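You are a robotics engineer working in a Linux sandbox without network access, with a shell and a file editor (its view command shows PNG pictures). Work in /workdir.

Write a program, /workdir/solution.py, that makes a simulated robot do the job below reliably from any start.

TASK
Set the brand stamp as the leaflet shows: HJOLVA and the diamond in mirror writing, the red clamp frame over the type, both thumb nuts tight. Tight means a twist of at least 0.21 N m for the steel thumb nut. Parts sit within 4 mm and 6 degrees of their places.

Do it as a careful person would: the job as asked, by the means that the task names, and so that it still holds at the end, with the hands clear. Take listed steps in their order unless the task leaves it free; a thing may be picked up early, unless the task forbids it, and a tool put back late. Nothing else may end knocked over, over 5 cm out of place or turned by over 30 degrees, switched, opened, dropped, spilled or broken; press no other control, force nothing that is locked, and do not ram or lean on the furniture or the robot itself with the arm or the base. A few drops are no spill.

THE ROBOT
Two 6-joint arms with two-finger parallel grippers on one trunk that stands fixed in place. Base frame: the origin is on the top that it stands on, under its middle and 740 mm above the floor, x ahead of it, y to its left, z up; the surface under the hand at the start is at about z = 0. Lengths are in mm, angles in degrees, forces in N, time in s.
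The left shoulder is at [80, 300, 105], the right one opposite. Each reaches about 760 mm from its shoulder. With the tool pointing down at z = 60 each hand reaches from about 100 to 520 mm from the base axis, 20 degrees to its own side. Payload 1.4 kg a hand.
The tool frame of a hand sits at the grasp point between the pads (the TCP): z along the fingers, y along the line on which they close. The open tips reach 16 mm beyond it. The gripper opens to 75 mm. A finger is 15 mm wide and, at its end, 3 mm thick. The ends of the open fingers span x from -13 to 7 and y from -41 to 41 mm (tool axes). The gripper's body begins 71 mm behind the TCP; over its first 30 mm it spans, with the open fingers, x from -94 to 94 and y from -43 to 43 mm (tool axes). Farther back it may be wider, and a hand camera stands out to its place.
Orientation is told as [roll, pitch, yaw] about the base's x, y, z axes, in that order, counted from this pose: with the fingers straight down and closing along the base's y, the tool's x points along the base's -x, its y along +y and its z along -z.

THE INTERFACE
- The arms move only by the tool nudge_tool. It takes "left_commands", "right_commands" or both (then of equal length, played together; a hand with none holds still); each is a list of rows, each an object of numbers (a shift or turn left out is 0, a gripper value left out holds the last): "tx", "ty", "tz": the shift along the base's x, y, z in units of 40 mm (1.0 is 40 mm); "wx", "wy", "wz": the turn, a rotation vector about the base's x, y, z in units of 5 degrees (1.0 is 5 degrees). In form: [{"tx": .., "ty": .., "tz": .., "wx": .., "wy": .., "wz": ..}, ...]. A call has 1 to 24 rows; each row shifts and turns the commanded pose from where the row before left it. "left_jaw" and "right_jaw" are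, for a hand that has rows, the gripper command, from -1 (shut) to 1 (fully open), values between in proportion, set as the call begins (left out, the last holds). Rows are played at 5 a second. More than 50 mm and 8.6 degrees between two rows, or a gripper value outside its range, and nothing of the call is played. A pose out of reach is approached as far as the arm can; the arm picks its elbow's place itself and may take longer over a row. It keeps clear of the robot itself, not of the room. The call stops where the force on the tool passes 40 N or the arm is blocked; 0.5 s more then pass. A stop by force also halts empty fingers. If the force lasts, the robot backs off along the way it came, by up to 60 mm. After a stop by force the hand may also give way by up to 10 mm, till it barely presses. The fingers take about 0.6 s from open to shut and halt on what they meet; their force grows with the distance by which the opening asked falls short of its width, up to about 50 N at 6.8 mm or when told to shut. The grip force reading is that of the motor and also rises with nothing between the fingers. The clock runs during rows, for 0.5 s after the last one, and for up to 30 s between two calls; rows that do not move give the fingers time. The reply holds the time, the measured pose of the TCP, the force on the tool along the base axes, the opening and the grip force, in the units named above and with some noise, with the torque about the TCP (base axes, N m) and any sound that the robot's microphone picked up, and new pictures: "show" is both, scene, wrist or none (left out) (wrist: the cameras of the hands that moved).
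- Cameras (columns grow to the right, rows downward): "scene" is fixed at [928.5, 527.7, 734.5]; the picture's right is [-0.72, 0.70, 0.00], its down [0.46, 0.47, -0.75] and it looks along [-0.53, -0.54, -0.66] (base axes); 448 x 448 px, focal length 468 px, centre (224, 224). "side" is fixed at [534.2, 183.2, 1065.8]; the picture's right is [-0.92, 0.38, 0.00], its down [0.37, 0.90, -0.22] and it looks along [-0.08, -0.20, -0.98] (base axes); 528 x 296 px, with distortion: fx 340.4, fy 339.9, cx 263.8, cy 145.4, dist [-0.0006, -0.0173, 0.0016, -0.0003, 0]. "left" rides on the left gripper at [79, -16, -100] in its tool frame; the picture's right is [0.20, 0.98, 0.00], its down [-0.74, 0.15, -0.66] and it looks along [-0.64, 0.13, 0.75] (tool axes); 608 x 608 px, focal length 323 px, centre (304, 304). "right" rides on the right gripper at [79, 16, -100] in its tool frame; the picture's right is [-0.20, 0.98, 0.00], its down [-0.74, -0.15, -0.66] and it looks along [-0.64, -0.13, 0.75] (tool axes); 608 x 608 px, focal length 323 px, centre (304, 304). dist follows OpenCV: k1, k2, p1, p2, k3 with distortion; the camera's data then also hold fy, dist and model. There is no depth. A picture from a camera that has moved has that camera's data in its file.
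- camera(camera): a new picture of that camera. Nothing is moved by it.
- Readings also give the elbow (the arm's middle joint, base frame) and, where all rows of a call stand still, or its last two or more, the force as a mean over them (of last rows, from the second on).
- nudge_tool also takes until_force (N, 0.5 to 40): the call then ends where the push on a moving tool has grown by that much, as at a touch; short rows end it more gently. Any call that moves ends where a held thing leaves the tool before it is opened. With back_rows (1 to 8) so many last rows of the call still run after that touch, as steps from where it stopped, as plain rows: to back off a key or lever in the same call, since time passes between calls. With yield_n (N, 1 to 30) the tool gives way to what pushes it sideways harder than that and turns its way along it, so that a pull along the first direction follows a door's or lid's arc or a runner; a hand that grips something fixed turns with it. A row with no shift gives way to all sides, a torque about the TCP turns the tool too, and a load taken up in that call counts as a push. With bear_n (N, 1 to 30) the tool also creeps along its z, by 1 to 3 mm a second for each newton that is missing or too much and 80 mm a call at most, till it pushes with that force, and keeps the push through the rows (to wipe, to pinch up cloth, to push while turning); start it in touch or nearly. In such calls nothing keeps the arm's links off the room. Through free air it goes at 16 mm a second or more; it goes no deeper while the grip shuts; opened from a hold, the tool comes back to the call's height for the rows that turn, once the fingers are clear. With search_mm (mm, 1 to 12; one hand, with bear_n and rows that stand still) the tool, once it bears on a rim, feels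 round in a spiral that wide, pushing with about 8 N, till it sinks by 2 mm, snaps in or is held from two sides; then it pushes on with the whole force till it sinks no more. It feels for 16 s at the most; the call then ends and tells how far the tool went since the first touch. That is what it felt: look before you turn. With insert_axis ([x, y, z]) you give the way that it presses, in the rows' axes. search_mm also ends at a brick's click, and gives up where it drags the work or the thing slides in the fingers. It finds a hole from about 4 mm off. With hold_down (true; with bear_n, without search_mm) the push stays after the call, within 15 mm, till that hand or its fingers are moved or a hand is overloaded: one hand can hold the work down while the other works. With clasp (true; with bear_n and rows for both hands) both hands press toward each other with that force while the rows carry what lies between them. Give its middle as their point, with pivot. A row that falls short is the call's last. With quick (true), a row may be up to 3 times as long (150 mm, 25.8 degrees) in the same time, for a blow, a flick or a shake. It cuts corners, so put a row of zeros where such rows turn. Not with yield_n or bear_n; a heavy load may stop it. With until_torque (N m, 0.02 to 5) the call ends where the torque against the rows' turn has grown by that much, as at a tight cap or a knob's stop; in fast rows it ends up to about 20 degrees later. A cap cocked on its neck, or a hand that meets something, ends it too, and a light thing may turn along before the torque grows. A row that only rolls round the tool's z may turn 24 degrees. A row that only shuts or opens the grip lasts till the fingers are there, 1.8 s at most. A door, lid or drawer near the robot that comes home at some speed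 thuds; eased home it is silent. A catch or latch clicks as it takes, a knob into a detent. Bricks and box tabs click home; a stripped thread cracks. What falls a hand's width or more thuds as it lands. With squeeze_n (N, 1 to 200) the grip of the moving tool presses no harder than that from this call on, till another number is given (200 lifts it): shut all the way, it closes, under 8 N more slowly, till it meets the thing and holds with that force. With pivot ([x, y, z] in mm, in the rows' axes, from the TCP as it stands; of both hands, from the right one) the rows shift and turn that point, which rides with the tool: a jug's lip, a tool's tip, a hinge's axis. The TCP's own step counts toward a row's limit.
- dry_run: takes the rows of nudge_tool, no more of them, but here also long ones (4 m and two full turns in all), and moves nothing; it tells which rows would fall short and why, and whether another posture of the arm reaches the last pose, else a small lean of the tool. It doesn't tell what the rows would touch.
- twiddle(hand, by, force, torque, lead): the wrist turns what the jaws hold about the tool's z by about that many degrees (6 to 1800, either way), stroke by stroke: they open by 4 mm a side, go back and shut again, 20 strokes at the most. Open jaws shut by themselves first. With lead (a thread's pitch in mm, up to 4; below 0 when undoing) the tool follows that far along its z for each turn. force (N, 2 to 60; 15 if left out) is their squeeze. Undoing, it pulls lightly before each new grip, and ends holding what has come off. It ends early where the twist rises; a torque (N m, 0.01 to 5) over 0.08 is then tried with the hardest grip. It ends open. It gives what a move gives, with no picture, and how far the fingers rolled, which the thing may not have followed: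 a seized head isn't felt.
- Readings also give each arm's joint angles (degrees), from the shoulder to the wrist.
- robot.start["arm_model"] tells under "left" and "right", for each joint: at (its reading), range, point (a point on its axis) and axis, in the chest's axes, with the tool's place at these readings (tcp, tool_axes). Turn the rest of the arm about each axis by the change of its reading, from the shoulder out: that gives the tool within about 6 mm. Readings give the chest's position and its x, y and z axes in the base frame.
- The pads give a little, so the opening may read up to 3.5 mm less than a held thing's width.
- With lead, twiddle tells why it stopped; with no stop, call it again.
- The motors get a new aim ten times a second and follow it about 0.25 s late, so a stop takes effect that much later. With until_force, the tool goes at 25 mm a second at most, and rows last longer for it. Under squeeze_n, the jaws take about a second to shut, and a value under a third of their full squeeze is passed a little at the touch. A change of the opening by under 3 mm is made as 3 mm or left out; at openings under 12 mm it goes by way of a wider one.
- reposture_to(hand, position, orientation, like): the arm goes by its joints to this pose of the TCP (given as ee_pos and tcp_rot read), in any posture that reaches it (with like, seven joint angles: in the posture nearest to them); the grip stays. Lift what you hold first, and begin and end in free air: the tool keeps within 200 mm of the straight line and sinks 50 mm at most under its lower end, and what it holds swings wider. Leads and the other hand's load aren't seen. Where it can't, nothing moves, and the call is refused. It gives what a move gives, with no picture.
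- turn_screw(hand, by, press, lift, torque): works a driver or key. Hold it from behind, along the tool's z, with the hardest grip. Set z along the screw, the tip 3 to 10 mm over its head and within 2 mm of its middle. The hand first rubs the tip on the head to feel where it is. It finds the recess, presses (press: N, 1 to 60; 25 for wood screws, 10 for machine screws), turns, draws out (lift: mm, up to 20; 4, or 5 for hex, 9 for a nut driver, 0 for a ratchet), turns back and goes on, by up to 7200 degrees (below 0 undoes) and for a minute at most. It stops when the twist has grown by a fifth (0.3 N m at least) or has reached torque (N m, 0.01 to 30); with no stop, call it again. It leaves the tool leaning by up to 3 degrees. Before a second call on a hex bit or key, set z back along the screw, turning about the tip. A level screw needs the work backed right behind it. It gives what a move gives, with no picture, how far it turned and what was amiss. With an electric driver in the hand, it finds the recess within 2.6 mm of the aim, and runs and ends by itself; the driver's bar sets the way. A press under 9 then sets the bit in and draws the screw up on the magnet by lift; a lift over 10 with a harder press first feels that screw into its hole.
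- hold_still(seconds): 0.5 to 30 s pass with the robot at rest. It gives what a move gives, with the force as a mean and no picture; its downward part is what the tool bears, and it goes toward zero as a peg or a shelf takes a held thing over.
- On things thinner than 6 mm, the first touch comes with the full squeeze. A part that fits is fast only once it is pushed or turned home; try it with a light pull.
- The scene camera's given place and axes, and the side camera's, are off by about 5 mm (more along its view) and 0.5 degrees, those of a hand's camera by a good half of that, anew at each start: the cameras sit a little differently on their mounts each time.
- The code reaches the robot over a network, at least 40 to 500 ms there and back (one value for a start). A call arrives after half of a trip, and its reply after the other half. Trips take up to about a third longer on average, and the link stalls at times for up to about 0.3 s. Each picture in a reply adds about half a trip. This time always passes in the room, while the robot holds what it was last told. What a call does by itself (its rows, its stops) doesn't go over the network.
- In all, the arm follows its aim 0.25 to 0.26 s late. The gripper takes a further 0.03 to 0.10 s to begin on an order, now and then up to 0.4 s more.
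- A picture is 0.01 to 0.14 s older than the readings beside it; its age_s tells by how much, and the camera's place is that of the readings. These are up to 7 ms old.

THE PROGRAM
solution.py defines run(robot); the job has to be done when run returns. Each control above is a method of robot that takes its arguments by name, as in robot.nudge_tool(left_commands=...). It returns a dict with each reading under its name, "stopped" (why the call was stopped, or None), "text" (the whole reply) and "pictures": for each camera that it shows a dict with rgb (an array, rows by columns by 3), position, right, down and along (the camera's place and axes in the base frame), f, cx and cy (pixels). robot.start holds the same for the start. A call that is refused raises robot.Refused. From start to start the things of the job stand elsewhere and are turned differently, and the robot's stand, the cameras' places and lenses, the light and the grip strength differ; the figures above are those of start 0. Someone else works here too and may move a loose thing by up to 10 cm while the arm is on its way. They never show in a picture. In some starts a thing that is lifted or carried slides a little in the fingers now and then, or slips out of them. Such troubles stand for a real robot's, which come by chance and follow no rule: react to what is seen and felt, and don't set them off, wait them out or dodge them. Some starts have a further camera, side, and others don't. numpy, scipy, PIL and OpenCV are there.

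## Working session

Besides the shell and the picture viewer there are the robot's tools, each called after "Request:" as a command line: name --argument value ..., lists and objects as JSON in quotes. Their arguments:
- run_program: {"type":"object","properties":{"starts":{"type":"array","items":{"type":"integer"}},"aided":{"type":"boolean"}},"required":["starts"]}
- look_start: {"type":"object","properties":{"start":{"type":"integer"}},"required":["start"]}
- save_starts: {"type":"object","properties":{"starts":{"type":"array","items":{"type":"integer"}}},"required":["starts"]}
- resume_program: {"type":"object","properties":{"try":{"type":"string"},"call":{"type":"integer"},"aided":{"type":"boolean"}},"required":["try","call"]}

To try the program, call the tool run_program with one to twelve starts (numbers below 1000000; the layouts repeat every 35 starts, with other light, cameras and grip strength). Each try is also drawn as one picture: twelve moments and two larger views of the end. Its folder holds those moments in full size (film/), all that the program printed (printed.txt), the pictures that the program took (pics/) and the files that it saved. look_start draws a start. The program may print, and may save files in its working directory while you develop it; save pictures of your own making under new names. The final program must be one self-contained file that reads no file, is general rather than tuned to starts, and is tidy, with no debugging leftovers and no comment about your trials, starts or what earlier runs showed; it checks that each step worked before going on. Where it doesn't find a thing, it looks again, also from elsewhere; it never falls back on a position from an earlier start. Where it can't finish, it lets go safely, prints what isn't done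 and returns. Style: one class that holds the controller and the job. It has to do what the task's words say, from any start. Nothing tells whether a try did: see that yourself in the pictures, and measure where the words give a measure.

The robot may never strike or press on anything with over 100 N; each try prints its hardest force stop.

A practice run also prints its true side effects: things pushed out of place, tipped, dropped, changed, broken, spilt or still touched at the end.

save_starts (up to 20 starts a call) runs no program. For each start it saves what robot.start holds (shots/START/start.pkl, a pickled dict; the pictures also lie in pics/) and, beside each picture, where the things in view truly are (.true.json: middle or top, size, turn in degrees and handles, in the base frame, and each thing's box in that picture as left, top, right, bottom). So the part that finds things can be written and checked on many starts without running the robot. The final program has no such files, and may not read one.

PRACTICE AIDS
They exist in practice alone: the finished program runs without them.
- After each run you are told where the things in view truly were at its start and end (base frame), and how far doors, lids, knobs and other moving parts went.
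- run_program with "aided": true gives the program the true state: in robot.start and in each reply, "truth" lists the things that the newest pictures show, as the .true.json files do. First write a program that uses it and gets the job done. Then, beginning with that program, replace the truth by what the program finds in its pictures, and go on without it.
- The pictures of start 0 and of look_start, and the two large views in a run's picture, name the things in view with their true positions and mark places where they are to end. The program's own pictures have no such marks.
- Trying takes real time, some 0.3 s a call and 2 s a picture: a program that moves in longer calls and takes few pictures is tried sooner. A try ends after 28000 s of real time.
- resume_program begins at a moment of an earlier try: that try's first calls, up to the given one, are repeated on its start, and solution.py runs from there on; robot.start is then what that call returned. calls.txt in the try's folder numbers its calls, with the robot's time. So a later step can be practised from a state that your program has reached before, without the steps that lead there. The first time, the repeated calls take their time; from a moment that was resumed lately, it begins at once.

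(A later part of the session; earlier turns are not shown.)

```bash
cd /workdir && cat src/a_math.py src/b_arm.py src/c_shapes.py
```

```text
from collections import namedtuple
from contextlib import suppress
from functools import partial

import cv2
import numpy as np
from scipy.spatial.transform import Rotation


# ---------------------------------------------------------------- poses (4 x 4, mm and degrees)
def norm(v):
    return np.linalg.norm(v, axis=-1)


def unit(v):
    return v / np.maximum(norm(v), 1e-9)[..., None]


def pose_of(rotation, position):
    rotation, position = np.asarray(rotation, float), np.asarray(position, float)
    pose = np.zeros(np.broadcast_shapes(rotation.shape[:-2], position.shape[:-1]) + (4, 4))
    pose[..., :3, :3], pose[..., :3, 3], pose[..., 3, 3] = rotation, position, 1
    return pose


def shift(x=0., y=0., z=0.):
    return pose_of(np.eye(3), np.stack(np.broadcast_arrays(x, y, z), -1))


def turn(axis, degrees):
    """A turn about the x (0), y (1) or z (2) axis."""
    angle = np.radians(np.asarray(degrees, float))
    pose, j, k = np.zeros(angle.shape + (4, 4)), (axis + 1) % 3, (axis + 2) % 3
    pose[..., axis, axis] = pose[..., 3, 3] = 1
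    pose[..., j, j] = pose[..., k, k] = np.cos(angle)
    pose[..., k, j], pose[..., j, k] = np.sin(angle), -np.sin(angle)
    return pose


def planar(x, y, yaw):
    return shift(x, y) @ turn(2, yaw)


def yaw_of(pose):
    return np.degrees(np.arctan2(pose[..., 1, 0], pose[..., 0, 0]))


def inv(pose):
    back = np.swapaxes(pose[..., :3, :3], -1, -2)
    return pose_of(back, -(back @ pose[..., :3, 3:])[..., 0])


def app(pose, points):
    place = pose[..., None, :3, 3] if pose.ndim > 2 else pose[:3, 3]
    return np.asarray(points, float) @ np.swapaxes(pose[..., :3, :3], -1, -2) + place


def twist(step):
    """The pose of a shift and a rotation vector."""
    step = np.asarray(step, float)
    return pose_of(Rotation.from_rotvec(step[..., 3:], degrees=True).as_matrix(), step[..., :3])


def untwist(pose):
    return np.concatenate([pose[..., :3, 3], Rotation.from_matrix(pose[..., :3, :3]).as_rotvec(degrees=True)], -1)


def between(a, b, count):
    """Evenly spaced poses on the straight way from a to b, without a."""
    return a @ twist(np.linspace(0, 1, count + 1)[1:, None] * untwist(inv(a) @ b))


def grid(*axes):
    return np.stack(np.meshgrid(*axes, indexing="ij"), -1).reshape(-1, len(axes)).astype(float)


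# ---------------------------------------------------------------- the arms
SIDE = {"left": 1, "right": -1}
FEET = np.array([(60, 300), (60, -300)])
DOWN = turn(1, 180)
TOOL = shift(166.4, 0, -44) @ turn(1, 90)
MOUNT = {"left": twist([78.8, -16.2, -99.8, -34.357, -27.962, 74.714]),
         "right": twist([78.8, 16.2, -99.8, -29.513, -36.254, 96.824])}
LOW, HIGH = np.array([-115., -35, 4, -88, -88, -118]), np.array([115., 112, 160, 88, 88, 118])
AXES = 2, 1, 1, 1, 2, 0
LINK_MASS = 1.24, .85, .46, .35, .6
LINK_CENTRE = (0, 0, 132), (120, 0, 50), (55, 0, 25), (0, 0, 0), (70, 0, -10)
STIFFNESS = np.radians([80, 80, 80, 10, 10, 10])          # N m a degree
FRICTION = np.array([.36, .3, 1.1, .82, .87, .73])        # degrees by which a joint trails its aim
FRICTION_BY_LOAD = np.array([0, .12, 0, 0, 0, 0])
DROOP = np.array([0, .025, .03, .2, 1, 0])                # degrees a N m that the readings show
BEND = np.array([0, .04, .04, .42, 1.22, .19])            # degrees a N m that they do not show
PLAY = np.array([.18, .06, .02, .04, .06, .08])

# An arm's calibration: joint zeros (6), shift (3) and tilt (2) of its foot, shift (3) and turn (3) of its camera.
CALIBRATION = np.array([0, .35, 0, 0, 0, 0, 0, 0, 0, 0, -.9, 0, 0, 0, 0, 0, 0])
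CALIBRATION_SD = np.array([.5, .5, .4, 2, 1.5, 3.5, 12, 12, 6, .35, .4, 2.2, 2.2, 3.5, .2, .2, .2])


def links(side, q):
    q = np.asarray(q, float)
    frames = [shift(60, 300 * SIDE[side], 105) @ turn(2, q[..., 0])]
    for j, offset in enumerate([(20, 0, 0), (0, 0, 264), (245, 0, 60), (74, 0, 0), (0, 0, 0)], 1):
        frames.append(frames[-1] @ shift(*offset) @ turn(AXES[j], q[..., j] - 90 * (j == 2)))
    return frames


def forward(side, q):
    return links(side, q)[-1] @ TOOL


def inverse(side, pose):
    """Joint angles for a tool pose as the motors read it; NaN out of reach."""
    wrist = pose @ inv(TOOL)
    x, y, z = np.moveaxis(wrist[..., :3, 3] - [60, 300 * SIDE[side], 105], -1, 0)
    q0 = np.degrees(np.arctan2(y, x))
    m = turn(2, -q0) @ wrist
    pitch = np.arctan2(-m[..., 2, 0], m[..., 0, 0])
    out, up = np.hypot(x, y) - 20 - 74 * np.cos(pitch), z + 74 * np.sin(pitch)
    d, upper, fore = np.hypot(out, up), 264, np.hypot(245, 60)
    with np.errstate(invalid="ignore"):
        q1 = np.degrees(np.arctan2(out, up) - np.arccos((d * d + upper ** 2 - fore ** 2) / (2 * d * upper)))
        q2 = np.degrees(np.arccos((d * d - upper ** 2 - fore ** 2) / (2 * upper * fore)) + np.arctan2(60, 245))
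    return np.stack([q0, q1, q2, np.degrees(pitch) - q1 - q2 + 90, np.degrees(np.arcsin(np.clip(m[..., 1, 0], -1, 1))),
                     np.degrees(np.arctan2(-m[..., 1, 2], m[..., 1, 1]))], -1)


def leeway(q):
    """Degrees left to the nearest joint limit or to the stretched elbow."""
    room = np.minimum(np.minimum(q - LOW, HIGH - q).min(-1), (q[..., 2] - 22) / 2)
    return np.nan_to_num(room, nan=-99)


def remoteness(points):
    """How far points lie from the nearer arm's foot."""
    return norm(points[..., None, :2] - FEET).min(-1)


def awkwardness(points):
    """By how much points lie too far from the nearer arm, or too near to it, for an easy grip."""
    return np.maximum(np.abs(remoteness(points) - 355) - 185, 0)


def torques(frames, point, force, joints=6):
    """What a force at a point does to the first joints, in N m."""
    return np.stack([(np.cross(point - f[..., :3, 3], force) * f[..., :3, AXES[j]]).sum(-1) / 1000 * (j < joints)
                     for j, f in enumerate(frames)], -1)


def own_weight(side, q):
    frames = links(side, q)
    return sum(torques(frames, (frames[k] @ shift(*centre))[..., :3, 3], [0, 0, -9.81 * mass], k + 1)
               for k, (mass, centre) in enumerate(zip(LINK_MASS, LINK_CENTRE), 1))


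def aim_for_force(side, q, force):
    """How far the aim has to lie beyond the joints for the tool to push with this force."""
    frames = links(side, q)
    return torques(frames, (frames[-1] @ TOOL)[..., :3, 3], force) / STIFFNESS


def rows_through(tools):
    """The robot's command rows that lead from the first pose through the others."""
    steps = np.c_[np.diff(tools[:, :3, 3], axis=0) / 40, untwist(tools[1:] @ inv(tools[:-1]))[:, 3:] / 5]
    return [dict(zip(("tx", "ty", "tz", "wx", "wy", "wz"), step)) for step in steps.tolist()]


def foot_error(side, calibration):
    foot = shift(60, 300 * SIDE[side])
    return foot @ twist(np.r_[calibration[6:11], 0]) @ inv(foot)


def true_tool(side, q, calibration):
    return foot_error(side, calibration) @ forward(side, q + calibration[:6])


def true_mount(side, calibration):
    return MOUNT[side] @ twist(calibration[11:])


# ---------------------------------------------------------------- the parts
TABLE, DARK, YELLOW, BRASS, RED, STEEL, INK = range(7)
COLOUR = np.array([[140, 140, 140], [42, 46, 58], [191, 161, 45], [160, 135, 75],
                   [130, 12, 10], [100, 105, 125], [23, 22, 45]], float)
WIDTH = {"diamond": 18, "A": 29, "V": 26, "L": 22, "O": 28, "J": 20, "H": 25}      # in the leaflet's order
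EITHER_WAY_ROUND = "diamond", "O", "H", "frame"
BARS, NUTS = ("chase", "frame"), ("nut 1", "nut 2")
FOOT, FACE, GLYPH_TOP = 17, 34.5, 36                     # a type: half its foot's length, and its heights
WAIST, BACK_TILT = 21, 98.8                              # where it is held, and its tilt when it lies on its back
POCKET_END, POCKET_SIDE, FLOOR, RIM = 85.3, 17.3, 10, 18
FRAME_END, RAIL = 136, 20.3
STUD, STUD_TOP, THREAD_START, NUT_HOME, PITCH = 120, 39, 34.5, 27, 1.25
OVER = shift(z=12) @ turn(0, 180)                        # turns a nut onto its other face

CUBE = grid(*[(-1, 1)] * 3)
Shape = namedtuple("Shape", "boxes cylinders ink lines middle half")


def arc(x, y, a, b, start, end, count):
    return [(x + a * np.cos(t), y + b * np.sin(t)) for t in np.radians(np.linspace(start, end, count))]


def mirrored(half):
    return half + [(-x, y) for x, y in half[::-1] if x]


def shape_of(boxes=(), cylinders=(), glyph=()):
    """A part made of boxes (x0, x1, y0, y1, z0, z1, material), upright cylinders and a raised glyph."""
    lines, ink = [], None
    for x0, x1, y0, y1, z0, z1, _ in boxes:
        lines += [[(x0, y, z), (x1, y, z)] for y in (y0, y1) for z in (z0, z1)]
        lines += [[(x, y0, z), (x, y1, z)] for x in (x0, x1) for z in (z0, z1)]
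        lines += [[(x, y, z0), (x, y, z1)] for x in (x0, x1) for y in (y0, y1)]
    for x, y, r, z0, z1, _ in cylinders:
        ring = arc(x, y, r, r, 0, 360, 17 if r < 8 else 41)
        lines += [[(*a, z), (*b, z)] for a, b in zip(ring, ring[1:]) for z in ([z1] if z1 - z0 < 1 else [z0, z1])]
    if glyph:
        lines += [[(*a, z), (*b, z)] for loop in glyph for a, b in zip(loop, loop[1:] + loop[:1]) for z in (FACE, GLYPH_TOP)]
        ink = np.zeros((641, 641), np.uint8)
        cv2.fillPoly(ink, [np.round(np.array(loop) * 320 + 5120).astype(np.int32) for loop in glyph], 1, shift=4)
    lines = np.array(lines, float)
    low, high = lines.min((0, 1)), lines.max((0, 1))
    return Shape(np.array(boxes, float), np.array(cylinders, float), ink, lines, (low + high) / 2, (high - low) / 2)


GLYPH = {
    "diamond": [mirrored([(0, 9.7), (7.1, 0), (0, -9.7)])],
    "A": [mirrored([(3.4, 10.7), (12.8, -10.7), (6.6, -10.7), (4.9, -7)]), mirrored([(0, 4.4), (3.1, -2.8)])],
    "V": [mirrored([(0, -3.9), (5.3, 10.65), (11.2, 10.65), (3.2, -10.65)])],
    "L": [[(3.2, 10.6), (9.1, 10.6), (9.1, -10.6), (-9.1, -10.6), (-9.1, -6.2), (3.2, -6.2)]],
    "O": [arc(0, 0, 12.25, 10.7, 0, 342, 20), arc(0, 0, 6.1, 6.5, 0, 336, 15)],
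    "J": [[(-2.1, 10.55), (-8.3, 10.55)] + arc(-.15, -4.35, 8.15, 6.45, 180, 360, 9) + arc(.1, -4.35, 2.15, 1.9, 360, 180, 5)],
    "H": [mirrored([(4.9, 2.35), (4.9, 10.7), (10.75, 10.7), (10.75, -10.7), (4.9, -10.7), (4.9, -2.35)])],
}
SHAPE = {name: shape_of([(.1 - w / 2, w / 2 - .1, -FOOT, FOOT, 0, 7.8, BRASS), (.1 - w / 2, w / 2 - .1, -12.87, 12.87, 7.8, FACE, BRASS)],
                        glyph=[[(.99 * x, .99 * y) for x, y in loop] for loop in GLYPH[name]]) for name, w in WIDTH.items()}
SHAPE["chase"] = shape_of(
    [(-142, 142, POCKET_SIDE, 37.5, 0, RIM, DARK), (-142, 142, -37.5, -POCKET_SIDE, 0, RIM, DARK),
     (-142, -POCKET_END, -POCKET_SIDE, POCKET_SIDE, 0, RIM, DARK), (POCKET_END, 142, -POCKET_SIDE, POCKET_SIDE, 0, RIM, DARK),
     (-POCKET_END, POCKET_END, -POCKET_SIDE, POCKET_SIDE, 0, FLOOR, DARK), (-110.3, 110.3, -38.5, -30.6, 4.8, 18.3, YELLOW)],
    [(x, 0, 3.9, RIM, STUD_TOP - .4, STEEL) for x in (-STUD, STUD)])
SHAPE["frame"] = shape_of(
    [(-136, 136, 13.6, 27, 0, 9, RED), (-136, 136, -27, -13.6, 0, 9, RED),
     (-136, -86, -13.6, 13.6, 0, 9, RED), (86, 136, -13.6, 13.6, 0, 9, RED)],
    [(x, 0, 4.6, 9, 9.02, DARK) for x in (-STUD, STUD)])
SHAPE.update(dict.fromkeys(NUTS, shape_of(cylinders=[(0, 0, 14, 0, 12, STEEL), (0, 0, 4.4, 12, 12.02, INK), (0, 0, 4.4, -.02, 0, INK)])))


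def corners_of(name):
    return np.array([grid(box[0:2], box[2:4], box[4:6]) for box in SHAPE[name].boxes])


def waist(name):
    return WAIST if name in WIDTH else SHAPE[name].middle[2]


def lying(name, rotations):
    """The poses of a part that touches the table, turned so, with its waist over the origin."""
    poses = rotations @ shift(z=-waist(name))
    return shift(z=-app(poses, SHAPE[name].lines.reshape(-1, 3))[..., 2].min(-1)) @ poses


def hit(shape, eye, rays):
    """Depth, material and face where each ray first meets a shape."""
    rays = np.where(np.abs(rays) < 1e-9, 1e-9, rays)
    hits = []
    for box in shape.boxes:
        a, b = (box[0:6:2] - eye) / rays, (box[1:6:2] - eye) / rays
        enter = np.minimum(a, b)
        hits.append((enter.max(1), enter.max(1) < np.maximum(a, b).min(1), box[6], enter.argmax(1)))
    for x, y, r, z0, z1, material in shape.cylinders:
        off = eye[:2] - [x, y]
        a, b = (rays[:, :2] ** 2).sum(1), rays[:, :2] @ off
        root = np.sqrt(np.maximum(b * b - a * (off @ off - r * r), 0))
        caps = (np.array([[z0], [z1]]) - eye[2]) / rays[:, 2]
        t = np.maximum((-b - root) / a, caps.min(0))
        hits.append((t, t < np.minimum((root - b) / a, caps.max(0)), material, np.where(t > caps.min(0), 3, 2)))
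    for z in () if shape.ink is None else (FACE + .01, GLYPH_TOP):
        t = (z - eye[2]) / rays[:, 2]
        x, y = np.clip(np.round((eye[:2] + t[:, None] * rays[:, :2]) * 20 + 320), 0, 640).astype(int).T
        hits.append((t, shape.ink[y, x] > 0, INK, np.full(len(rays), 2)))
    depth = np.array([np.where(met & (t > 0), t, np.inf) for t, met, _, _ in hits])
    first, every = depth.argmin(0), np.arange(len(rays))
    return depth[first, every], np.array([h[2] for h in hits], int)[first], np.array([h[3] for h in hits])[first, every]


def edge_points(shape, eye, step):
    """Points and directions along all edges, spaced by the angle `step` as seen from `eye`."""
    lines = [shape.lines]
    for x, y, r, z0, z1, _ in shape.cylinders:
        toward = np.arctan2(eye[1] - y, eye[0] - x)
        spread = np.arccos(r / max(r, np.hypot(eye[1] - y, eye[0] - x)))
        lines += [[[(x + r * np.cos(a), y + r * np.sin(a), z) for z in (z0, z1)]]
                  for a in (toward - spread, toward + spread) if z1 - z0 >= 1]
    lines = np.concatenate(lines)
    along = lines[:, 1] - lines[:, 0]
    count = np.clip(norm(along) / (step * norm(lines.mean(1) - eye)), 1, 70).astype(int)
    i = np.repeat(np.arange(len(lines)), count)
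    t = (np.arange(len(i)) - (np.cumsum(count) - count)[i] + .5) / count[i]
    return lines[i, 0] + t[:, None] * along[i], unit(along)[i]


# ---------------------------------------------------------------- fitting a part's edges to a wrist picture
FOCAL, CENTRE, SIZE = 322.7, 303.5, 608
View = namedtuple("View", "side joints image free")
Fit = namedtuple("Fit", "pose info quality count creases")      # quality and creases: the shares of outline and inner edges found


def contrast_table():
    """For each pair of materials, the colour direction in which their common edge shows."""
    step = COLOUR[None] - COLOUR[:, None]
    for m in (YELLOW, BRASS, RED):
        step[TABLE, m] -= step[TABLE, m].mean()
        step[m, TABLE] = -step[TABLE, m]
    return unit(step)


CONTRAST = contrast_table()
TINT_BOOST = np.float32(2.4 * np.eye(3) - .63)           # weighs tint more than brightness


def project(points):
    return points[..., :2] / np.maximum(points[..., 2:], 1e-3) * FOCAL + CENTRE


def rays_of(pixels):
    return np.concatenate([(pixels - CENTRE) / FOCAL, np.ones_like(pixels[..., :1], float)], -1)


def lookup(image, pixels):
    """The picture's values at a table of pixel positions; zero outside it."""
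    return cv2.remap(image, np.clip(pixels, -9, 2 * SIZE).astype(np.float32), None, cv2.INTER_LINEAR)


def inside(mask, pixels):
    x, y = np.moveaxis(np.clip(np.round(pixels), 0, SIZE - 1).astype(int), -1, 0)
    return mask[y, x] * (np.abs(pixels - CENTRE) < CENTRE - 4).all(-1)


def cast(scene, pixels):
    """What each pixel would show of a scene of (shape, pose in the camera) pairs."""
    rays = rays_of(pixels)
    depth, material, face = np.full(len(rays), 1e5), np.full(len(rays), TABLE), np.full(len(rays), -1)
    for shape, pose in scene:
        near = np.nonzero(norm(np.cross(rays, app(pose, shape.middle))) < norm(shape.half) * norm(rays))[0]
        if len(near):
            back = inv(pose)
            t, m, f = hit(shape, back[:3, 3], rays[near] @ back[:3, :3].T)
            first = t < depth[near]
            depth[near[first]], material[near[first]], face[near[first]] = t[first], m[first], f[first]
    return depth, material, face


def visible_edges(view, shape, pose, others):
    """Edge points in view: their places on the part, normals in the picture and materials on both sides."""
    points, along = edge_points(shape, inv(pose)[:3, 3], 4 / FOCAL)
    seen = app(pose, points)
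    pixels = project(seen)
    tangent = project(app(pose, points + .1 * along)) - pixels
    ok = (seen[:, 2] > 25) & inside(view.free, pixels) & (norm(tangent) * seen[:, 2] > .02 * FOCAL)
    points, seen, pixels, normal = points[ok], seen[ok], pixels[ok], unit(tangent[ok])[:, ::-1] * [-1, 1]
    probes = np.vstack([pixels + k * normal for k in (-2.5, -.3, .3, 2.5)])
    z, m, f = (a.reshape(4, -1) for a in cast([(shape, pose), *others], probes))
    ok = (np.abs(np.minimum(z[1], z[2]) - seen[:, 2]) < 1.5) & (m[0] == m[1]) & (m[2] == m[3])
    ok &= (m[1] != m[2]) | ((f[0] == f[1]) & (f[2] == f[3]) & ((f[1] != f[2]) | (np.abs(z[1] - z[2]) > 3)))
    return points[ok], normal[ok], m[1][ok], m[2][ok]


def edge_profiles(image, pixels, normal, a, b, reach):
    """How strongly the expected edge shows at each offset across it. Soft edges, as of shadows, count little."""
    offsets = np.arange(-reach - 3, reach + 3.01, .5)
    line = np.clip(pixels[:, None] + offsets[:, None] * normal[:, None], 1.5, SIZE - 2.5)
    colours = sum(lookup(image, line + k * normal[:, None, ::-1] * [1, -1]) for k in (-1.3, 0, 1.3)) / 3
    slope = colours[:, 4:] - colours[:, :-4]
    brass = ((a == BRASS) | (b == BRASS))[:, None]
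    slope = slope[:, 4:-4] - (slope[:, :-8] + slope[:, 8:]) * np.where(brass, 0, .36)[..., None]
    shade = np.where(brass, np.clip(260 / (colours[:, :-12] + colours[:, 12:] + 1).mean(-1), 1, 3), 1)
    signed = np.maximum((slope * CONTRAST[a, b][:, None]).sum(-1), .3 * norm(slope) * brass) * shade
    either_way = ((a == STEEL) | (b == STEEL) | (np.minimum(a, b) == TABLE) & (a + b == DARK))[:, None]
    return offsets[6:-6], np.where(either_way, norm(slope @ TINT_BOOST), np.where((a == b)[:, None], norm(slope), signed))


def nearest_peaks(offsets, profile, expected, width):
    peak = np.zeros_like(profile)
    peak[:, 1:-1] = profile[:, 1:-1] * ((profile[:, 1:-1] >= profile[:, :-2]) & (profile[:, 1:-1] > profile[:, 2:]))
    j = np.clip((peak * np.exp(-.5 * ((offsets - expected[:, None]) / width) ** 2)).argmax(1), 1, len(offsets) - 2)
    i = np.arange(len(j))
    left, top, right = profile[i, j - 1], profile[i, j], profile[i, j + 1]
    return offsets[j] + np.clip(.25 * (left - right) / np.minimum(left - 2 * top + right, -1e-6), -.5, .5), peak[i, j]


def fit_edges(view, shape, pose, spread, others=(), reaches=(8, 4, 2.5)):
    """Moves a part's pose in the camera, by about `spread` at most, until its edges lie on the picture's."""
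    start, prior = pose, np.diag(1 / np.square(spread, dtype=float))
    for reach in reaches:
        points, normal, a, b = visible_edges(view, shape, pose, others)
        trust = np.where((a == b) & (a != STEEL), .2, 1)
        trust *= np.where((points[:, 2] < .1) & (np.minimum(a, b) == TABLE) & np.isin(a + b, (DARK, STEEL, RED)), .15, 1)
        if (trust == 1).sum() < 10:
            return None
        first = project(app(pose, points))
        offsets, profile = edge_profiles(view.image, first, normal, a, b, reach + 1)
        for k in (1, .7, .5, .35):
            seen = app(pose, points)
            now = ((project(seen) - first) * normal).sum(1)
            found, strength = nearest_peaks(offsets, profile, now, reach * k)
            miss = found - now
            weights = trust * strength ** 2 / (strength ** 2 + 200) / (1 + (miss / (.35 * reach * k + .4)) ** 2)
            slope = np.c_[normal, -(normal * seen[:, :2]).sum(1) / seen[:, 2]] * (FOCAL / seen[:, 2:]) @ pose[:3, :3]
            jacobian = np.c_[slope, np.radians(np.cross(points, slope))]
            info = (jacobian.T * weights) @ jacobian
            pull = jacobian.T @ (weights * miss) - prior @ untwist(inv(start) @ pose)
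            pose = pose @ twist(np.linalg.solve(info + prior, pull))
    good = ((np.abs(miss) < 1.3) & (strength > 9))[trust == 1]
    creases = ((np.abs(miss) < 1.5) & (strength > 6))[a == b]
    return Fit(pose, info, good.sum() / max(len(good), 1), len(good), (creases.sum() + 2) / (len(creases) + 3))


def merit(fit):
    """A type has much the same outline in several poses, which only its inner edges tell apart."""
    return fit.quality - .25 * (1 - fit.creases) if fit else 0


def best_fit(view, shape, poses, spread, others=(), reaches=(8, 5, 3, 2.5)):
    """The best fit from several starting poses, the likeliest first."""
    best = None
    for pose in poses:
        fit = fit_edges(view, shape, pose, spread, others, reaches)
        if fit and (best is None or fit.quality > best.quality + .02):
            best = fit
        if best and best.quality > .95:
            break
    return best


def fit_weight(fit, shape):
    """The matrix that turns a fit's error, as a twist of the part, into standard deviations."""
    eye = inv(fit.pose)[:3, 3] - shape.middle
    pixel = norm(eye) / FOCAL
    spread = .5 * np.linalg.inv(fit.info / (1 + fit.count / 60) + 1e-4 * np.eye(6))
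    spread[:3, :3] += np.outer(eye, eye) * (.15 * pixel / min(norm(shape.half), 60)) ** 2
    spread += np.diag(np.square([.25 + .3 * pixel] * 3 + [.12] * 3))
    return np.linalg.cholesky(np.linalg.inv(spread)).T
```

```bash
cd /workdir && cat src/d_find.py
```

```text
# ---------------------------------------------------------------- finding things in a wrist picture
FINGER_OUTLINE = np.array([(7, 0, 16), (-6, 0, 16), (7, 3, 16), (-6, 3, 16), (7, 9, -12), (-30, 9, -12), (8, 25, -58),
                           (8, 1, -58), (-56, 1, -36), (-94, 1, -56), (-94, 25, -58), (8, 16, -36)], float)
PIXELS = grid(*[np.arange(SIZE)] * 2).reshape(SIZE, SIZE, 2)[..., ::-1]
RAYS = rays_of(PIXELS).astype(np.float32)


def disc(radius):
    return cv2.getStructuringElement(cv2.MORPH_ELLIPSE, (2 * radius + 1,) * 2)


def beside_hand(mount, opening):
    """The pixels that the hand does not cover."""
    finger = FINGER_OUTLINE + [0, opening / 2, 0]
    body = grid((-94, 8), (-max(43, opening / 2 + 25), max(43, opening / 2 + 25)), (-62, -95))
    cover = np.zeros((SIZE, SIZE), np.uint8)
    for points in (finger, finger * [1, -1, 1], body):
        cv2.fillConvexPoly(cover, cv2.convexHull(project(app(inv(mount), points)).round().astype(np.int32)), 1)
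    return np.maximum.accumulate(cover * (PIXELS[..., 1] > 430), 0) + cv2.dilate(cover, disc(7)) == 0


def beside_balls(camera, balls):
    centres = app(inv(camera), balls[:, :3])
    edge = np.sqrt(np.maximum(norm(centres) ** 2 - (balls[:, 3] + 10) ** 2, 0))
    cover = (unit(RAYS[2::4, 2::4]) @ centres.T > edge).any(-1)
    return cv2.resize(np.uint8(cover), (SIZE, SIZE), interpolation=cv2.INTER_NEAREST) == 0


def beside_leaflet(camera, leaflet):
    eye = inv(leaflet) @ camera
    rays = RAYS @ eye[:3, :3].T.astype(np.float32)
    normal = np.array([0, -np.cos(np.radians(LEAFLET_LEAN)), np.sin(np.radians(LEAFLET_LEAN))])
    t = normal @ ([0, -LEAFLET_FRONT, 0] - eye[:3, 3]) / (rays @ normal + 1e-9)
    x, z = (eye[k, 3] + t * rays[..., k] for k in (0, 2))
    return ~((t > 0) & (np.abs(x) < LEAFLET_HALF + 5) & (z > 4) & (z < LEAFLET_TOP + 15))


def on_plane(camera, pixels, z):
    rays = rays_of(pixels) @ camera[:3, :3].T
    return camera[:3, 3] + rays * (z - camera[2, 3]) / np.minimum(rays[..., 2:], -1e-3)


def balanced(rgb, camera, free):
    """The picture with the table's colour turned into the standard grey."""
    spots = on_plane(camera, PIXELS[4::8, 4::8], 0)
    table = free[4::8, 4::8] & (np.abs(spots[..., 0] - 280) < 400) & (np.abs(spots[..., 1]) < 520)
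    samples = rgb[4::8, 4::8][table if table.sum() > 150 else free[4::8, 4::8]].astype(float)
    samples = samples[samples.min(1) >= .75 * np.percentile(samples.min(1), 80)]
    return cv2.GaussianBlur(rgb.astype(np.float32), (0, 0), .6) * (COLOUR[TABLE] / (np.median(samples, 0) + 1)).astype(np.float32)


def tints(image):
    """How warm and how red each pixel is, whatever its brightness, and its brightness."""
    r, g, b = np.moveaxis(image, -1, 0)
    return (r - b) / (r + b + 20), (r - g - .6 * np.maximum(g - b, 0)) / (r + g + 20), (r + g + b) / 3


def ramp(x, low, high):
    return np.clip((x - low) / (high - low), 0, 1)


def evidence(image):
    """From 0 to 1, how much each pixel looks like brass or yellow, like the frame and like the chase."""
    warm, red, light = tints(image)
    red = ramp(red, .12, .22)
    return ramp(warm, .14, .26) * (1 - red), red, np.maximum(ramp(-light, -95, -65), ramp(-warm, .06, .12)) * ramp(-warm, -.1, -.02)


def brassy(image):
    """From 0 to 1, how much each pixel could be brass, also where that is pale with gloss."""
    warm, red, light = tints(image)
    return ramp(warm / np.interp(light, (80, 155), (.14, .042)), .7, 1.3) * ramp(-red, -.2, -.1)


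def from_above(view, camera, layers, z, scale, reach):
    """Layers of the picture redrawn on a level plane round the camera, where they are valid, and the corner's place."""
    corner = camera[:2, 3] - reach
    steps = np.arange(0, 2 * reach, scale)
    seen = app(inv(camera), np.stack(np.broadcast_arrays(corner[0] + steps, corner[1] + steps[:, None], z), -1))
    pixels = project(seen)
    valid = inside(view.free, pixels) & (seen[..., 2] > 25)
    return [lookup(layer, pixels) * valid for layer in layers], valid.astype(np.float32), corner


def peaks(score, least, radius, count):
    y, x = np.nonzero((score >= cv2.dilate(score, disc(radius))) & (score > least))
    return [(x[i], y[i]) for i in np.argsort(-score[y, x])[:count]]


GLYPH_SCALE, GLYPH_HALF, GLYPH_YAWS = 1.25, 15, np.arange(0, 360, 7.5)


def glyph_templates():
    steps = np.arange(-GLYPH_HALF, GLYPH_HALF + 1) * GLYPH_SCALE
    points = (grid(steps, steps)[:, ::-1] @ turn(2, GLYPH_YAWS)[:, :2, :2]).astype(np.float32)
    masks = np.vstack([(np.abs(points) < [w / 2 - .3, 12.7]).all(-1) for w in WIDTH.values()]).astype(np.float32)
    inks = np.vstack([lookup(cv2.GaussianBlur(SHAPE[name].ink.astype(np.float32), (0, 0), 20), points * 20 + 320) for name in WIDTH])
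    return unit((np.average(inks, 1, masks)[:, None] - inks) * masks).astype(np.float32), masks


GLYPH_TEMPLATES, GLYPH_MASKS = glyph_templates()


def find_types(view, camera, z=0):
    """Upright types, told apart by their glyphs: (name, pose) pairs, the best first."""
    layers = [*evidence(view.image)[:2], view.image @ np.float32([1, .5, -.8])]
    reach = min(2 * (camera[2, 3] - z - FACE), 400)
    (brass, red, gold), valid, corner = from_above(view, camera, layers, z + FACE + .8, GLYPH_SCALE, reach)
    ink = ramp(cv2.morphologyEx(gold, cv2.MORPH_BLACKHAT, disc(7)), 35, 80) * ramp(-gold, -60, -25)
    ink *= cv2.dilate(brass, disc(14)) * valid * (1 - red)
    size, found = 2 * GLYPH_HALF + 1, []
    gold, valid = (np.pad(layer, GLYPH_HALF + 7) for layer in (gold, valid))
    for x, y in peaks(cv2.GaussianBlur(ink, (0, 0), 5), .06, 9, 14):
        patches, shown = (np.lib.stride_tricks.sliding_window_view(layer[y:y + size + 14, x:x + size + 14], (size, size))
                          .reshape(-1, size * size) for layer in (gold, valid))
        count = GLYPH_MASKS.sum(1)
        spread = patches ** 2 @ GLYPH_MASKS.T - (patches @ GLYPH_MASKS.T) ** 2 / count
        match = patches @ GLYPH_TEMPLATES.T / np.sqrt(np.maximum(spread, 150 * count)) * (shown @ GLYPH_MASKS.T > .97 * count)
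        match = match.reshape(15, 15, len(WIDTH), -1)
        dy, dx, kind, yaw = np.unravel_index(match.argmax(), match.shape)
        best, second = np.sort(match.max((0, 1, 3)))[:-3:-1]
        if best > .7 and best - second > .06:
            spot = corner + np.array([x + dx - 7, y + dy - 7]) * GLYPH_SCALE
            found.append((best, list(WIDTH)[kind], shift(z=z) @ planar(*spot, GLYPH_YAWS[yaw])))
    return [entry[1:] for entry in sorted(found, key=lambda entry: -entry[0])]


def brass_blobs(view, scene):
    """Patches of brass that no known part accounts for, as (pixel, map of +1 on the patch, -1 beside it, 0 if in doubt)."""
    warm, _, light = tints(view.image)
    known = np.zeros((SIZE, SIZE), np.uint8)
    for shape, pose in scene:
        for box in shape.boxes.reshape(-1, 7):
            corners = app(pose, grid(box[0:2], box[2:4], box[4:6]))
            if box[6] in (BRASS, YELLOW) and corners[:, 2].min() > 10:
                cv2.fillConvexPoly(known, cv2.convexHull(project(corners).round().astype(np.int32)), 1)
    counts = view.free & (cv2.dilate(known, disc(5)) == 0)
    brass = brassy(view.image) * counts
    solid = cv2.morphologyEx(cv2.morphologyEx(np.uint8(brass > .5), cv2.MORPH_OPEN, disc(2)), cv2.MORPH_CLOSE, disc(5))
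    count, labels, stats, middles = cv2.connectedComponentsWithStats(cv2.morphologyEx(solid, cv2.MORPH_OPEN, disc(3)))
    doubt = ~counts | (light < 45) & (warm < 0)
    return [(middles[k], np.float32(np.where(doubt, 0, 2 * brass * cv2.dilate(np.uint8(labels == k), disc(6)) - 1)))
            for k in 1 + np.argsort(-stats[1:, 4])[:6] if stats[k, 4] > 250]


RESTING = (turn(2, np.arange(0, 360, 10))[:, None] @ [np.eye(4), turn(1, 90), turn(0, BACK_TILT), turn(0, 180)]).reshape(-1, 4, 4)
TUMBLED = np.vstack([RESTING, pose_of(Rotation.random(1500, random_state=0).as_matrix(), np.zeros(3))])


def outline_poses(camera, name, pixel, patch, level):
    """Poses of a type, lying anyhow on a level, whose outline covers a patch best; and how well, from 0 to 1."""
    poses = lying(name, TUMBLED)
    heights = level + app(poses, [(0, 0, WAIST)])[:, 0, 2:]
    poses = shift(*on_plane(camera, pixel[None], heights)[:, :2].T, level) @ poses
    scale = 1.6 * FOCAL / app(inv(camera), poses[0, :3, 3] + [0, 0, WAIST])[2]
    patch = cv2.warpAffine(patch, np.c_[np.eye(2) * scale, pixel - 27.5 * scale], (56, 56), flags=cv2.INTER_LINEAR | cv2.WARP_INVERSE_MAP)
    outlines = np.zeros((len(poses), 46, 46), np.uint8)
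    corners = (project(app(inv(camera) @ poses, corners_of(name).reshape(-1, 3))) - pixel) / scale + 22.5
    for outline, boxes in zip(outlines, np.round(16 * corners).astype(np.int32).reshape(-1, 2, 8, 2)):
        for box in boxes:
            cv2.fillConvexPoly(outline, cv2.convexHull(box), 1, shift=4)
    windows = np.lib.stride_tricks.sliding_window_view(patch, (46, 46)).reshape(121, -1)
    score = np.float32(outlines.reshape(len(poses), -1)) @ windows.T / np.maximum(patch, 0).sum()
    best = score.max(1) + .03 * (np.arange(len(poses)) < len(RESTING))
    order = np.union1d(np.argsort(-best)[:6], best[:len(RESTING)].reshape(-1, 4).argmax(0) * 4 + np.arange(4))
    moved = pixel + scale * (np.c_[np.divmod(score[order].argmax(1), 11)][:, ::-1] - 5)
    poses = shift(*(on_plane(camera, moved, heights[order]) - on_plane(camera, pixel[None], heights[order])).T) @ poses[order]
    return (poses[:, None] @ turn(2, [0, 180])).reshape(-1, 4, 4), best.max()


def bar_template(name, yaw, scale):
    """Where the chase or the frame should and should not show its colours, seen from above."""
    steps = np.arange(-155, 156, scale)
    x, y = np.moveaxis(np.stack(np.meshgrid(steps, steps), -1) @ turn(2, yaw)[:2, :2], -1, 0)
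    length, width = SHAPE[name].half[:2]
    body = (np.abs(x) < length) & (np.abs(y) < width)
    ends = ~body & (np.abs(x) < length + 12) & (np.abs(y) < width)
    sides = ~body & (np.abs(x) < length) & (np.abs(y) < width + 8)
    if name == "frame":
        window = (np.abs(x) < 84) & (np.abs(y) < 8)
        return [np.float32(1. * body - 2 * window - 2 * ends - sides)], np.float32(body)
    strip = (np.abs(x) < 110) & (np.abs(y + 35) < 5)
    return [np.float32(1. * (body & ~strip) - ends - .5 * sides), np.float32(4 * strip)], np.float32(body)


def find_bar(view, camera, name, level=0, filled=False):
    """The pose of the frame, or of the empty or filled chase, and the share of it that is in view."""
    brass, red, dark = evidence(view.image)
    dark = np.minimum(dark + filled * (brass + red), 1)
    scale, z = 2.5, level + (2 * SHAPE[name].half[2] if name == "frame" else RIM)
    layers, valid, corner = from_above(view, camera, [red] if name == "frame" else [dark, brass], z, scale, min(2.2 * camera[2, 3], 560))
    count, labels, stats, _ = cv2.connectedComponentsWithStats(cv2.dilate(np.uint8(layers[-1] > .5), disc(1)))
    best = 0, None, 0
    for k in 1 + np.argsort(-stats[1:, 2:4].max(1))[:3]:
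        spots = np.argwhere(labels == k)[:, ::-1]
        middle, sizes, angle = cv2.minAreaRect(spots.astype(np.float32))
        if max(sizes) * scale < 60:
            continue
        angle += 90 * (sizes[1] > sizes[0])
        around = [cv2.getRectSubPix(np.pad(layer, 130), (241, 241), np.round(middle) + 130) for layer in
                  [valid] + [(2 * layer - 1) * valid for layer in layers]]
        for yaw in angle + np.add.outer([0] if name == "frame" else [0, 180], np.arange(-4, 5, 2)).ravel():
            templates, body = bar_template(name, yaw, scale)
            score = sum(cv2.matchTemplate(a, t, cv2.TM_CCORR) for a, t in zip(around[1:], templates)) / sum(np.abs(t).sum() for t in templates)
            _, top, _, (x, y) = cv2.minMaxLoc(score)
            share = (around[0][y:y + len(body), x:x + len(body)] * body).sum() / body.sum()
            if top > max(best[0], .12, .5 * share):
                place = corner + (np.round(middle) + [x, y] - 120 + len(body) // 2) * scale
                best = top, shift(z=level) @ planar(*place, yaw), share
    return best[1:]


def frame_in_hand(view, mount, in_hand):
    """The frame's pose in the tool, slid and tipped until it covers the red best. Its long edges tell little about that."""
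    free = view.free[2::5, 2::5]
    pixels, red = PIXELS[2::5, 2::5][free], evidence(view.image[2::5, 2::5])[1][free]
    for _ in range(3):
        slides = np.arange(-24, 25, 2) * (lean_of(inv(in_hand)) < 42)      # seen end-on, it shows no slide
        poses = [in_hand, *in_hand @ shift(slides), *in_hand @ shift(z=np.arange(-9, 4, 1.5)),
                 *tipped(in_hand, np.arange(-12, 13, 1.5))]
        cover = np.array([(2 * red - 1)[cast([(SHAPE["frame"], inv(mount) @ pose)], pixels)[1] == RED].sum() for pose in poses])
        if cover.max() < cover[0] + .015 * red.sum():
            break
        in_hand = poses[cover.argmax()]
    return in_hand


def find_nuts(view, camera, z=0):
    """Poses of what looks like a disc with a hole, the best first. Steel mirrors the room, so only its edges count."""
    brass, red, _ = evidence(view.image)
    (coloured, *layers), valid, corner = from_above(view, camera, [brass + red, *np.moveaxis(view.image @ TINT_BOOST, -1, 0)],
                                                    z + 12, 1, min(1.8 * camera[2, 3], 400))
    slopes = [cv2.Sobel(layer, -1, 1, 0) + 1j * cv2.Sobel(layer, -1, 0, 1) for layer in layers]
    edges = sum(s * s for s in slopes) / (sum(np.abs(s) ** 2 for s in slopes) + 35 ** 2)
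    y, x = np.mgrid[-17:18, -17:18]

    def ring(layer, radius, width, around=1):
        weights = np.exp(-.5 * ((np.hypot(x, y) - radius) / width) ** 2)
        return cv2.filter2D(layer, -1, np.float32(weights * around / weights.sum()))

    def circle(radius, width):
        angle = 2 * np.arctan2(y, x)
        return ring(np.float32(edges.real), radius, width, np.cos(angle)) + ring(np.float32(edges.imag), radius, width, np.sin(angle))

    score = np.minimum(circle(4.4, .8), 1.5 * circle(13.7, 1)) * (ring(valid, 14, 2) > .99) * (ring(coloured, 10, 4) < .25)
    return [shift(*corner + spot, z) for spot in peaks(score, .33, 12, 3)]


def find_nut_rims(view, camera, z):
    """For each small patch with the bluish gleam of a knurled band, the poses of a nut that stands there on its rim."""
    (gleam,), valid, corner = from_above(view, camera, [ramp(-tints(view.image)[0], .025, .07)], z + 20, 2, min(1.5 * camera[2, 3], 300))
    score = (cv2.GaussianBlur(gleam, (0, 0), 3) - 1.5 * cv2.GaussianBlur(gleam, (0, 0), 10)) * cv2.erode(valid, disc(8))
    yaw, tilt = grid(np.arange(0, 180, 15), (90, 65, 115) if z else [90]).T
    on_rim = turn(2, yaw) @ shift(z=14) @ turn(1, tilt) @ shift(z=-6)
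    return [shift(*corner + 2 * np.array(spot), z) @ on_rim for spot in peaks(score, .1, 10, 7)]


def agreement(view, shape, pose, others=()):
    """How much of a part is in view, and how much of that shows in the part's colours."""
    corners = project(app(pose, shape.middle + shape.half * CUBE))
    low, high = np.clip(corners.min(0), -SIZE, 2 * SIZE), np.clip(corners.max(0), -SIZE, 2 * SIZE)
    pixels = grid(*np.linspace(low, high, 45).T)
    depth, material, _ = cast([(shape, pose)], pixels)
    part = depth < 1e5
    shown = part & inside(view.free, pixels) & (cast(others, pixels)[0] > depth - 1)
    colours = lookup(view.image, pixels[None])[0]
    brass, red, dark = evidence(colours)
    light = colours.mean(1)
    looks = np.choose(material, [0, dark, brass, brassy(colours), red, 1 - brass - red, ramp(-light, -130, -90)])
    return shown.sum() / max(part.sum(), 1), looks[shown].sum() / max(shown.sum(), 1)


# ---------------------------------------------------------------- finding the leaflet
# The darker panels of its print: from and to along its foot, from and to up its slope, and how dark.
PANELS = [(-195, -3, 274, 292, .35), (-193, -103, 181, 203, .7), (-100, 200, 151, 205, .38), (-196, -106, 48, 76, .55),
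          (-96, -5, 49, 72, .35), (6, 96, 63, 86, .75), (106, 196, 57, 80, .75)]


def leaflet_print(step, blur):
    """Points on the leaflet and their brightness."""
    sheet = np.ones((310, 440), np.float32)
    for x0, x1, s0, s1, dark in PANELS:
        sheet[s0:s1, x0 + 220:x1 + 220] -= dark
    spots = grid(np.arange(-203, 204, step), np.arange(12, 292, step * .7))
    x, s = spots.T
    lean = np.radians(LEAFLET_LEAN)
    return (np.c_[x, s * np.sin(lean) - LEAFLET_FRONT, s * np.cos(lean)],
            lookup(cv2.GaussianBlur(sheet, (0, 0), blur), spots[None] + [220, 0])[0])


def leaflet_match(pictures, places, step, blur):
    """For each place (x, y, yaw), how well the print fits pictures given as (rgb, free, camera, focal length)."""
    points, shade = leaflet_print(step, blur)
    total = np.zeros(len(places))
    for rgb, free, camera, focal in pictures:
        light = np.log(rgb.min(-1) + np.float32(25))
        sigma = min(blur * focal / 600, 6)
        light = np.where(free, cv2.GaussianBlur(light * free, (0, 0), sigma) / (cv2.GaussianBlur(np.float32(free), (0, 0), sigma) + 1e-6), 0)
        for i in range(0, len(places), 2000):
            poses = inv(camera) @ planar(*places[i:i + 2000].T)
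            seen = app(poses, points).astype(np.float32)
            pixels = seen[..., :2] / np.maximum(seen[..., 2:], 1) * focal + (len(light) - 1) / 2
            values = cv2.remap(light, np.clip(pixels, -9, 2 * SIZE), None, cv2.INTER_NEAREST)
            eye = inv(poses)[:, :3, 3] - [0, -LEAFLET_FRONT, 0]
            shown = (values > 0) & (unit(eye) @ [0, -.87, .5] > .1)[:, None]
            count = shown.sum(1) + 1e-6
            a, b = ((v - (v * shown).sum(1, keepdims=True) / count[:, None]) * shown for v in (values, shade))
            match = (a * b).sum(1) / np.sqrt(((a * a).sum(1) + .01 * count) * ((b * b).sum(1) + .002 * count + .05))
            total[i:i + 2000] += count / len(points) * (match * np.abs(match) - .08)
    return total


def find_leaflet(pictures, near=None):
    """The leaflet's place (x, y, yaw) and the weight of the evidence for it."""
    if near is None:
        places = grid(np.arange(250, 781, 22), np.arange(-480, 481, 22), np.arange(-180, 180, 7.5))
        facing = -planar(*places.T)[:, :2, 1]
        places = places[(facing * unit([330, 0] - places[:, :2])).sum(1) > .4]
        starts = places[np.argsort(-leaflet_match(pictures, places, 30, 14))[:30]]
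    else:
        starts = np.array([near], float)
    for scale, keep, step, blur in ((1, 6, 20, 9), (.5, 3, 12, 6), (.25, 1, 10, 4), (.12, 1, 10, 4)):
        places = (starts[:, None] + grid(*[np.arange(-2, 3)] * 3) * [8, 8, 2.5] * scale).reshape(-1, 3)
        score = leaflet_match(pictures, places, step, blur)
        starts = places[np.argsort(-score)[:keep]]
    return starts[0], score.max()
```

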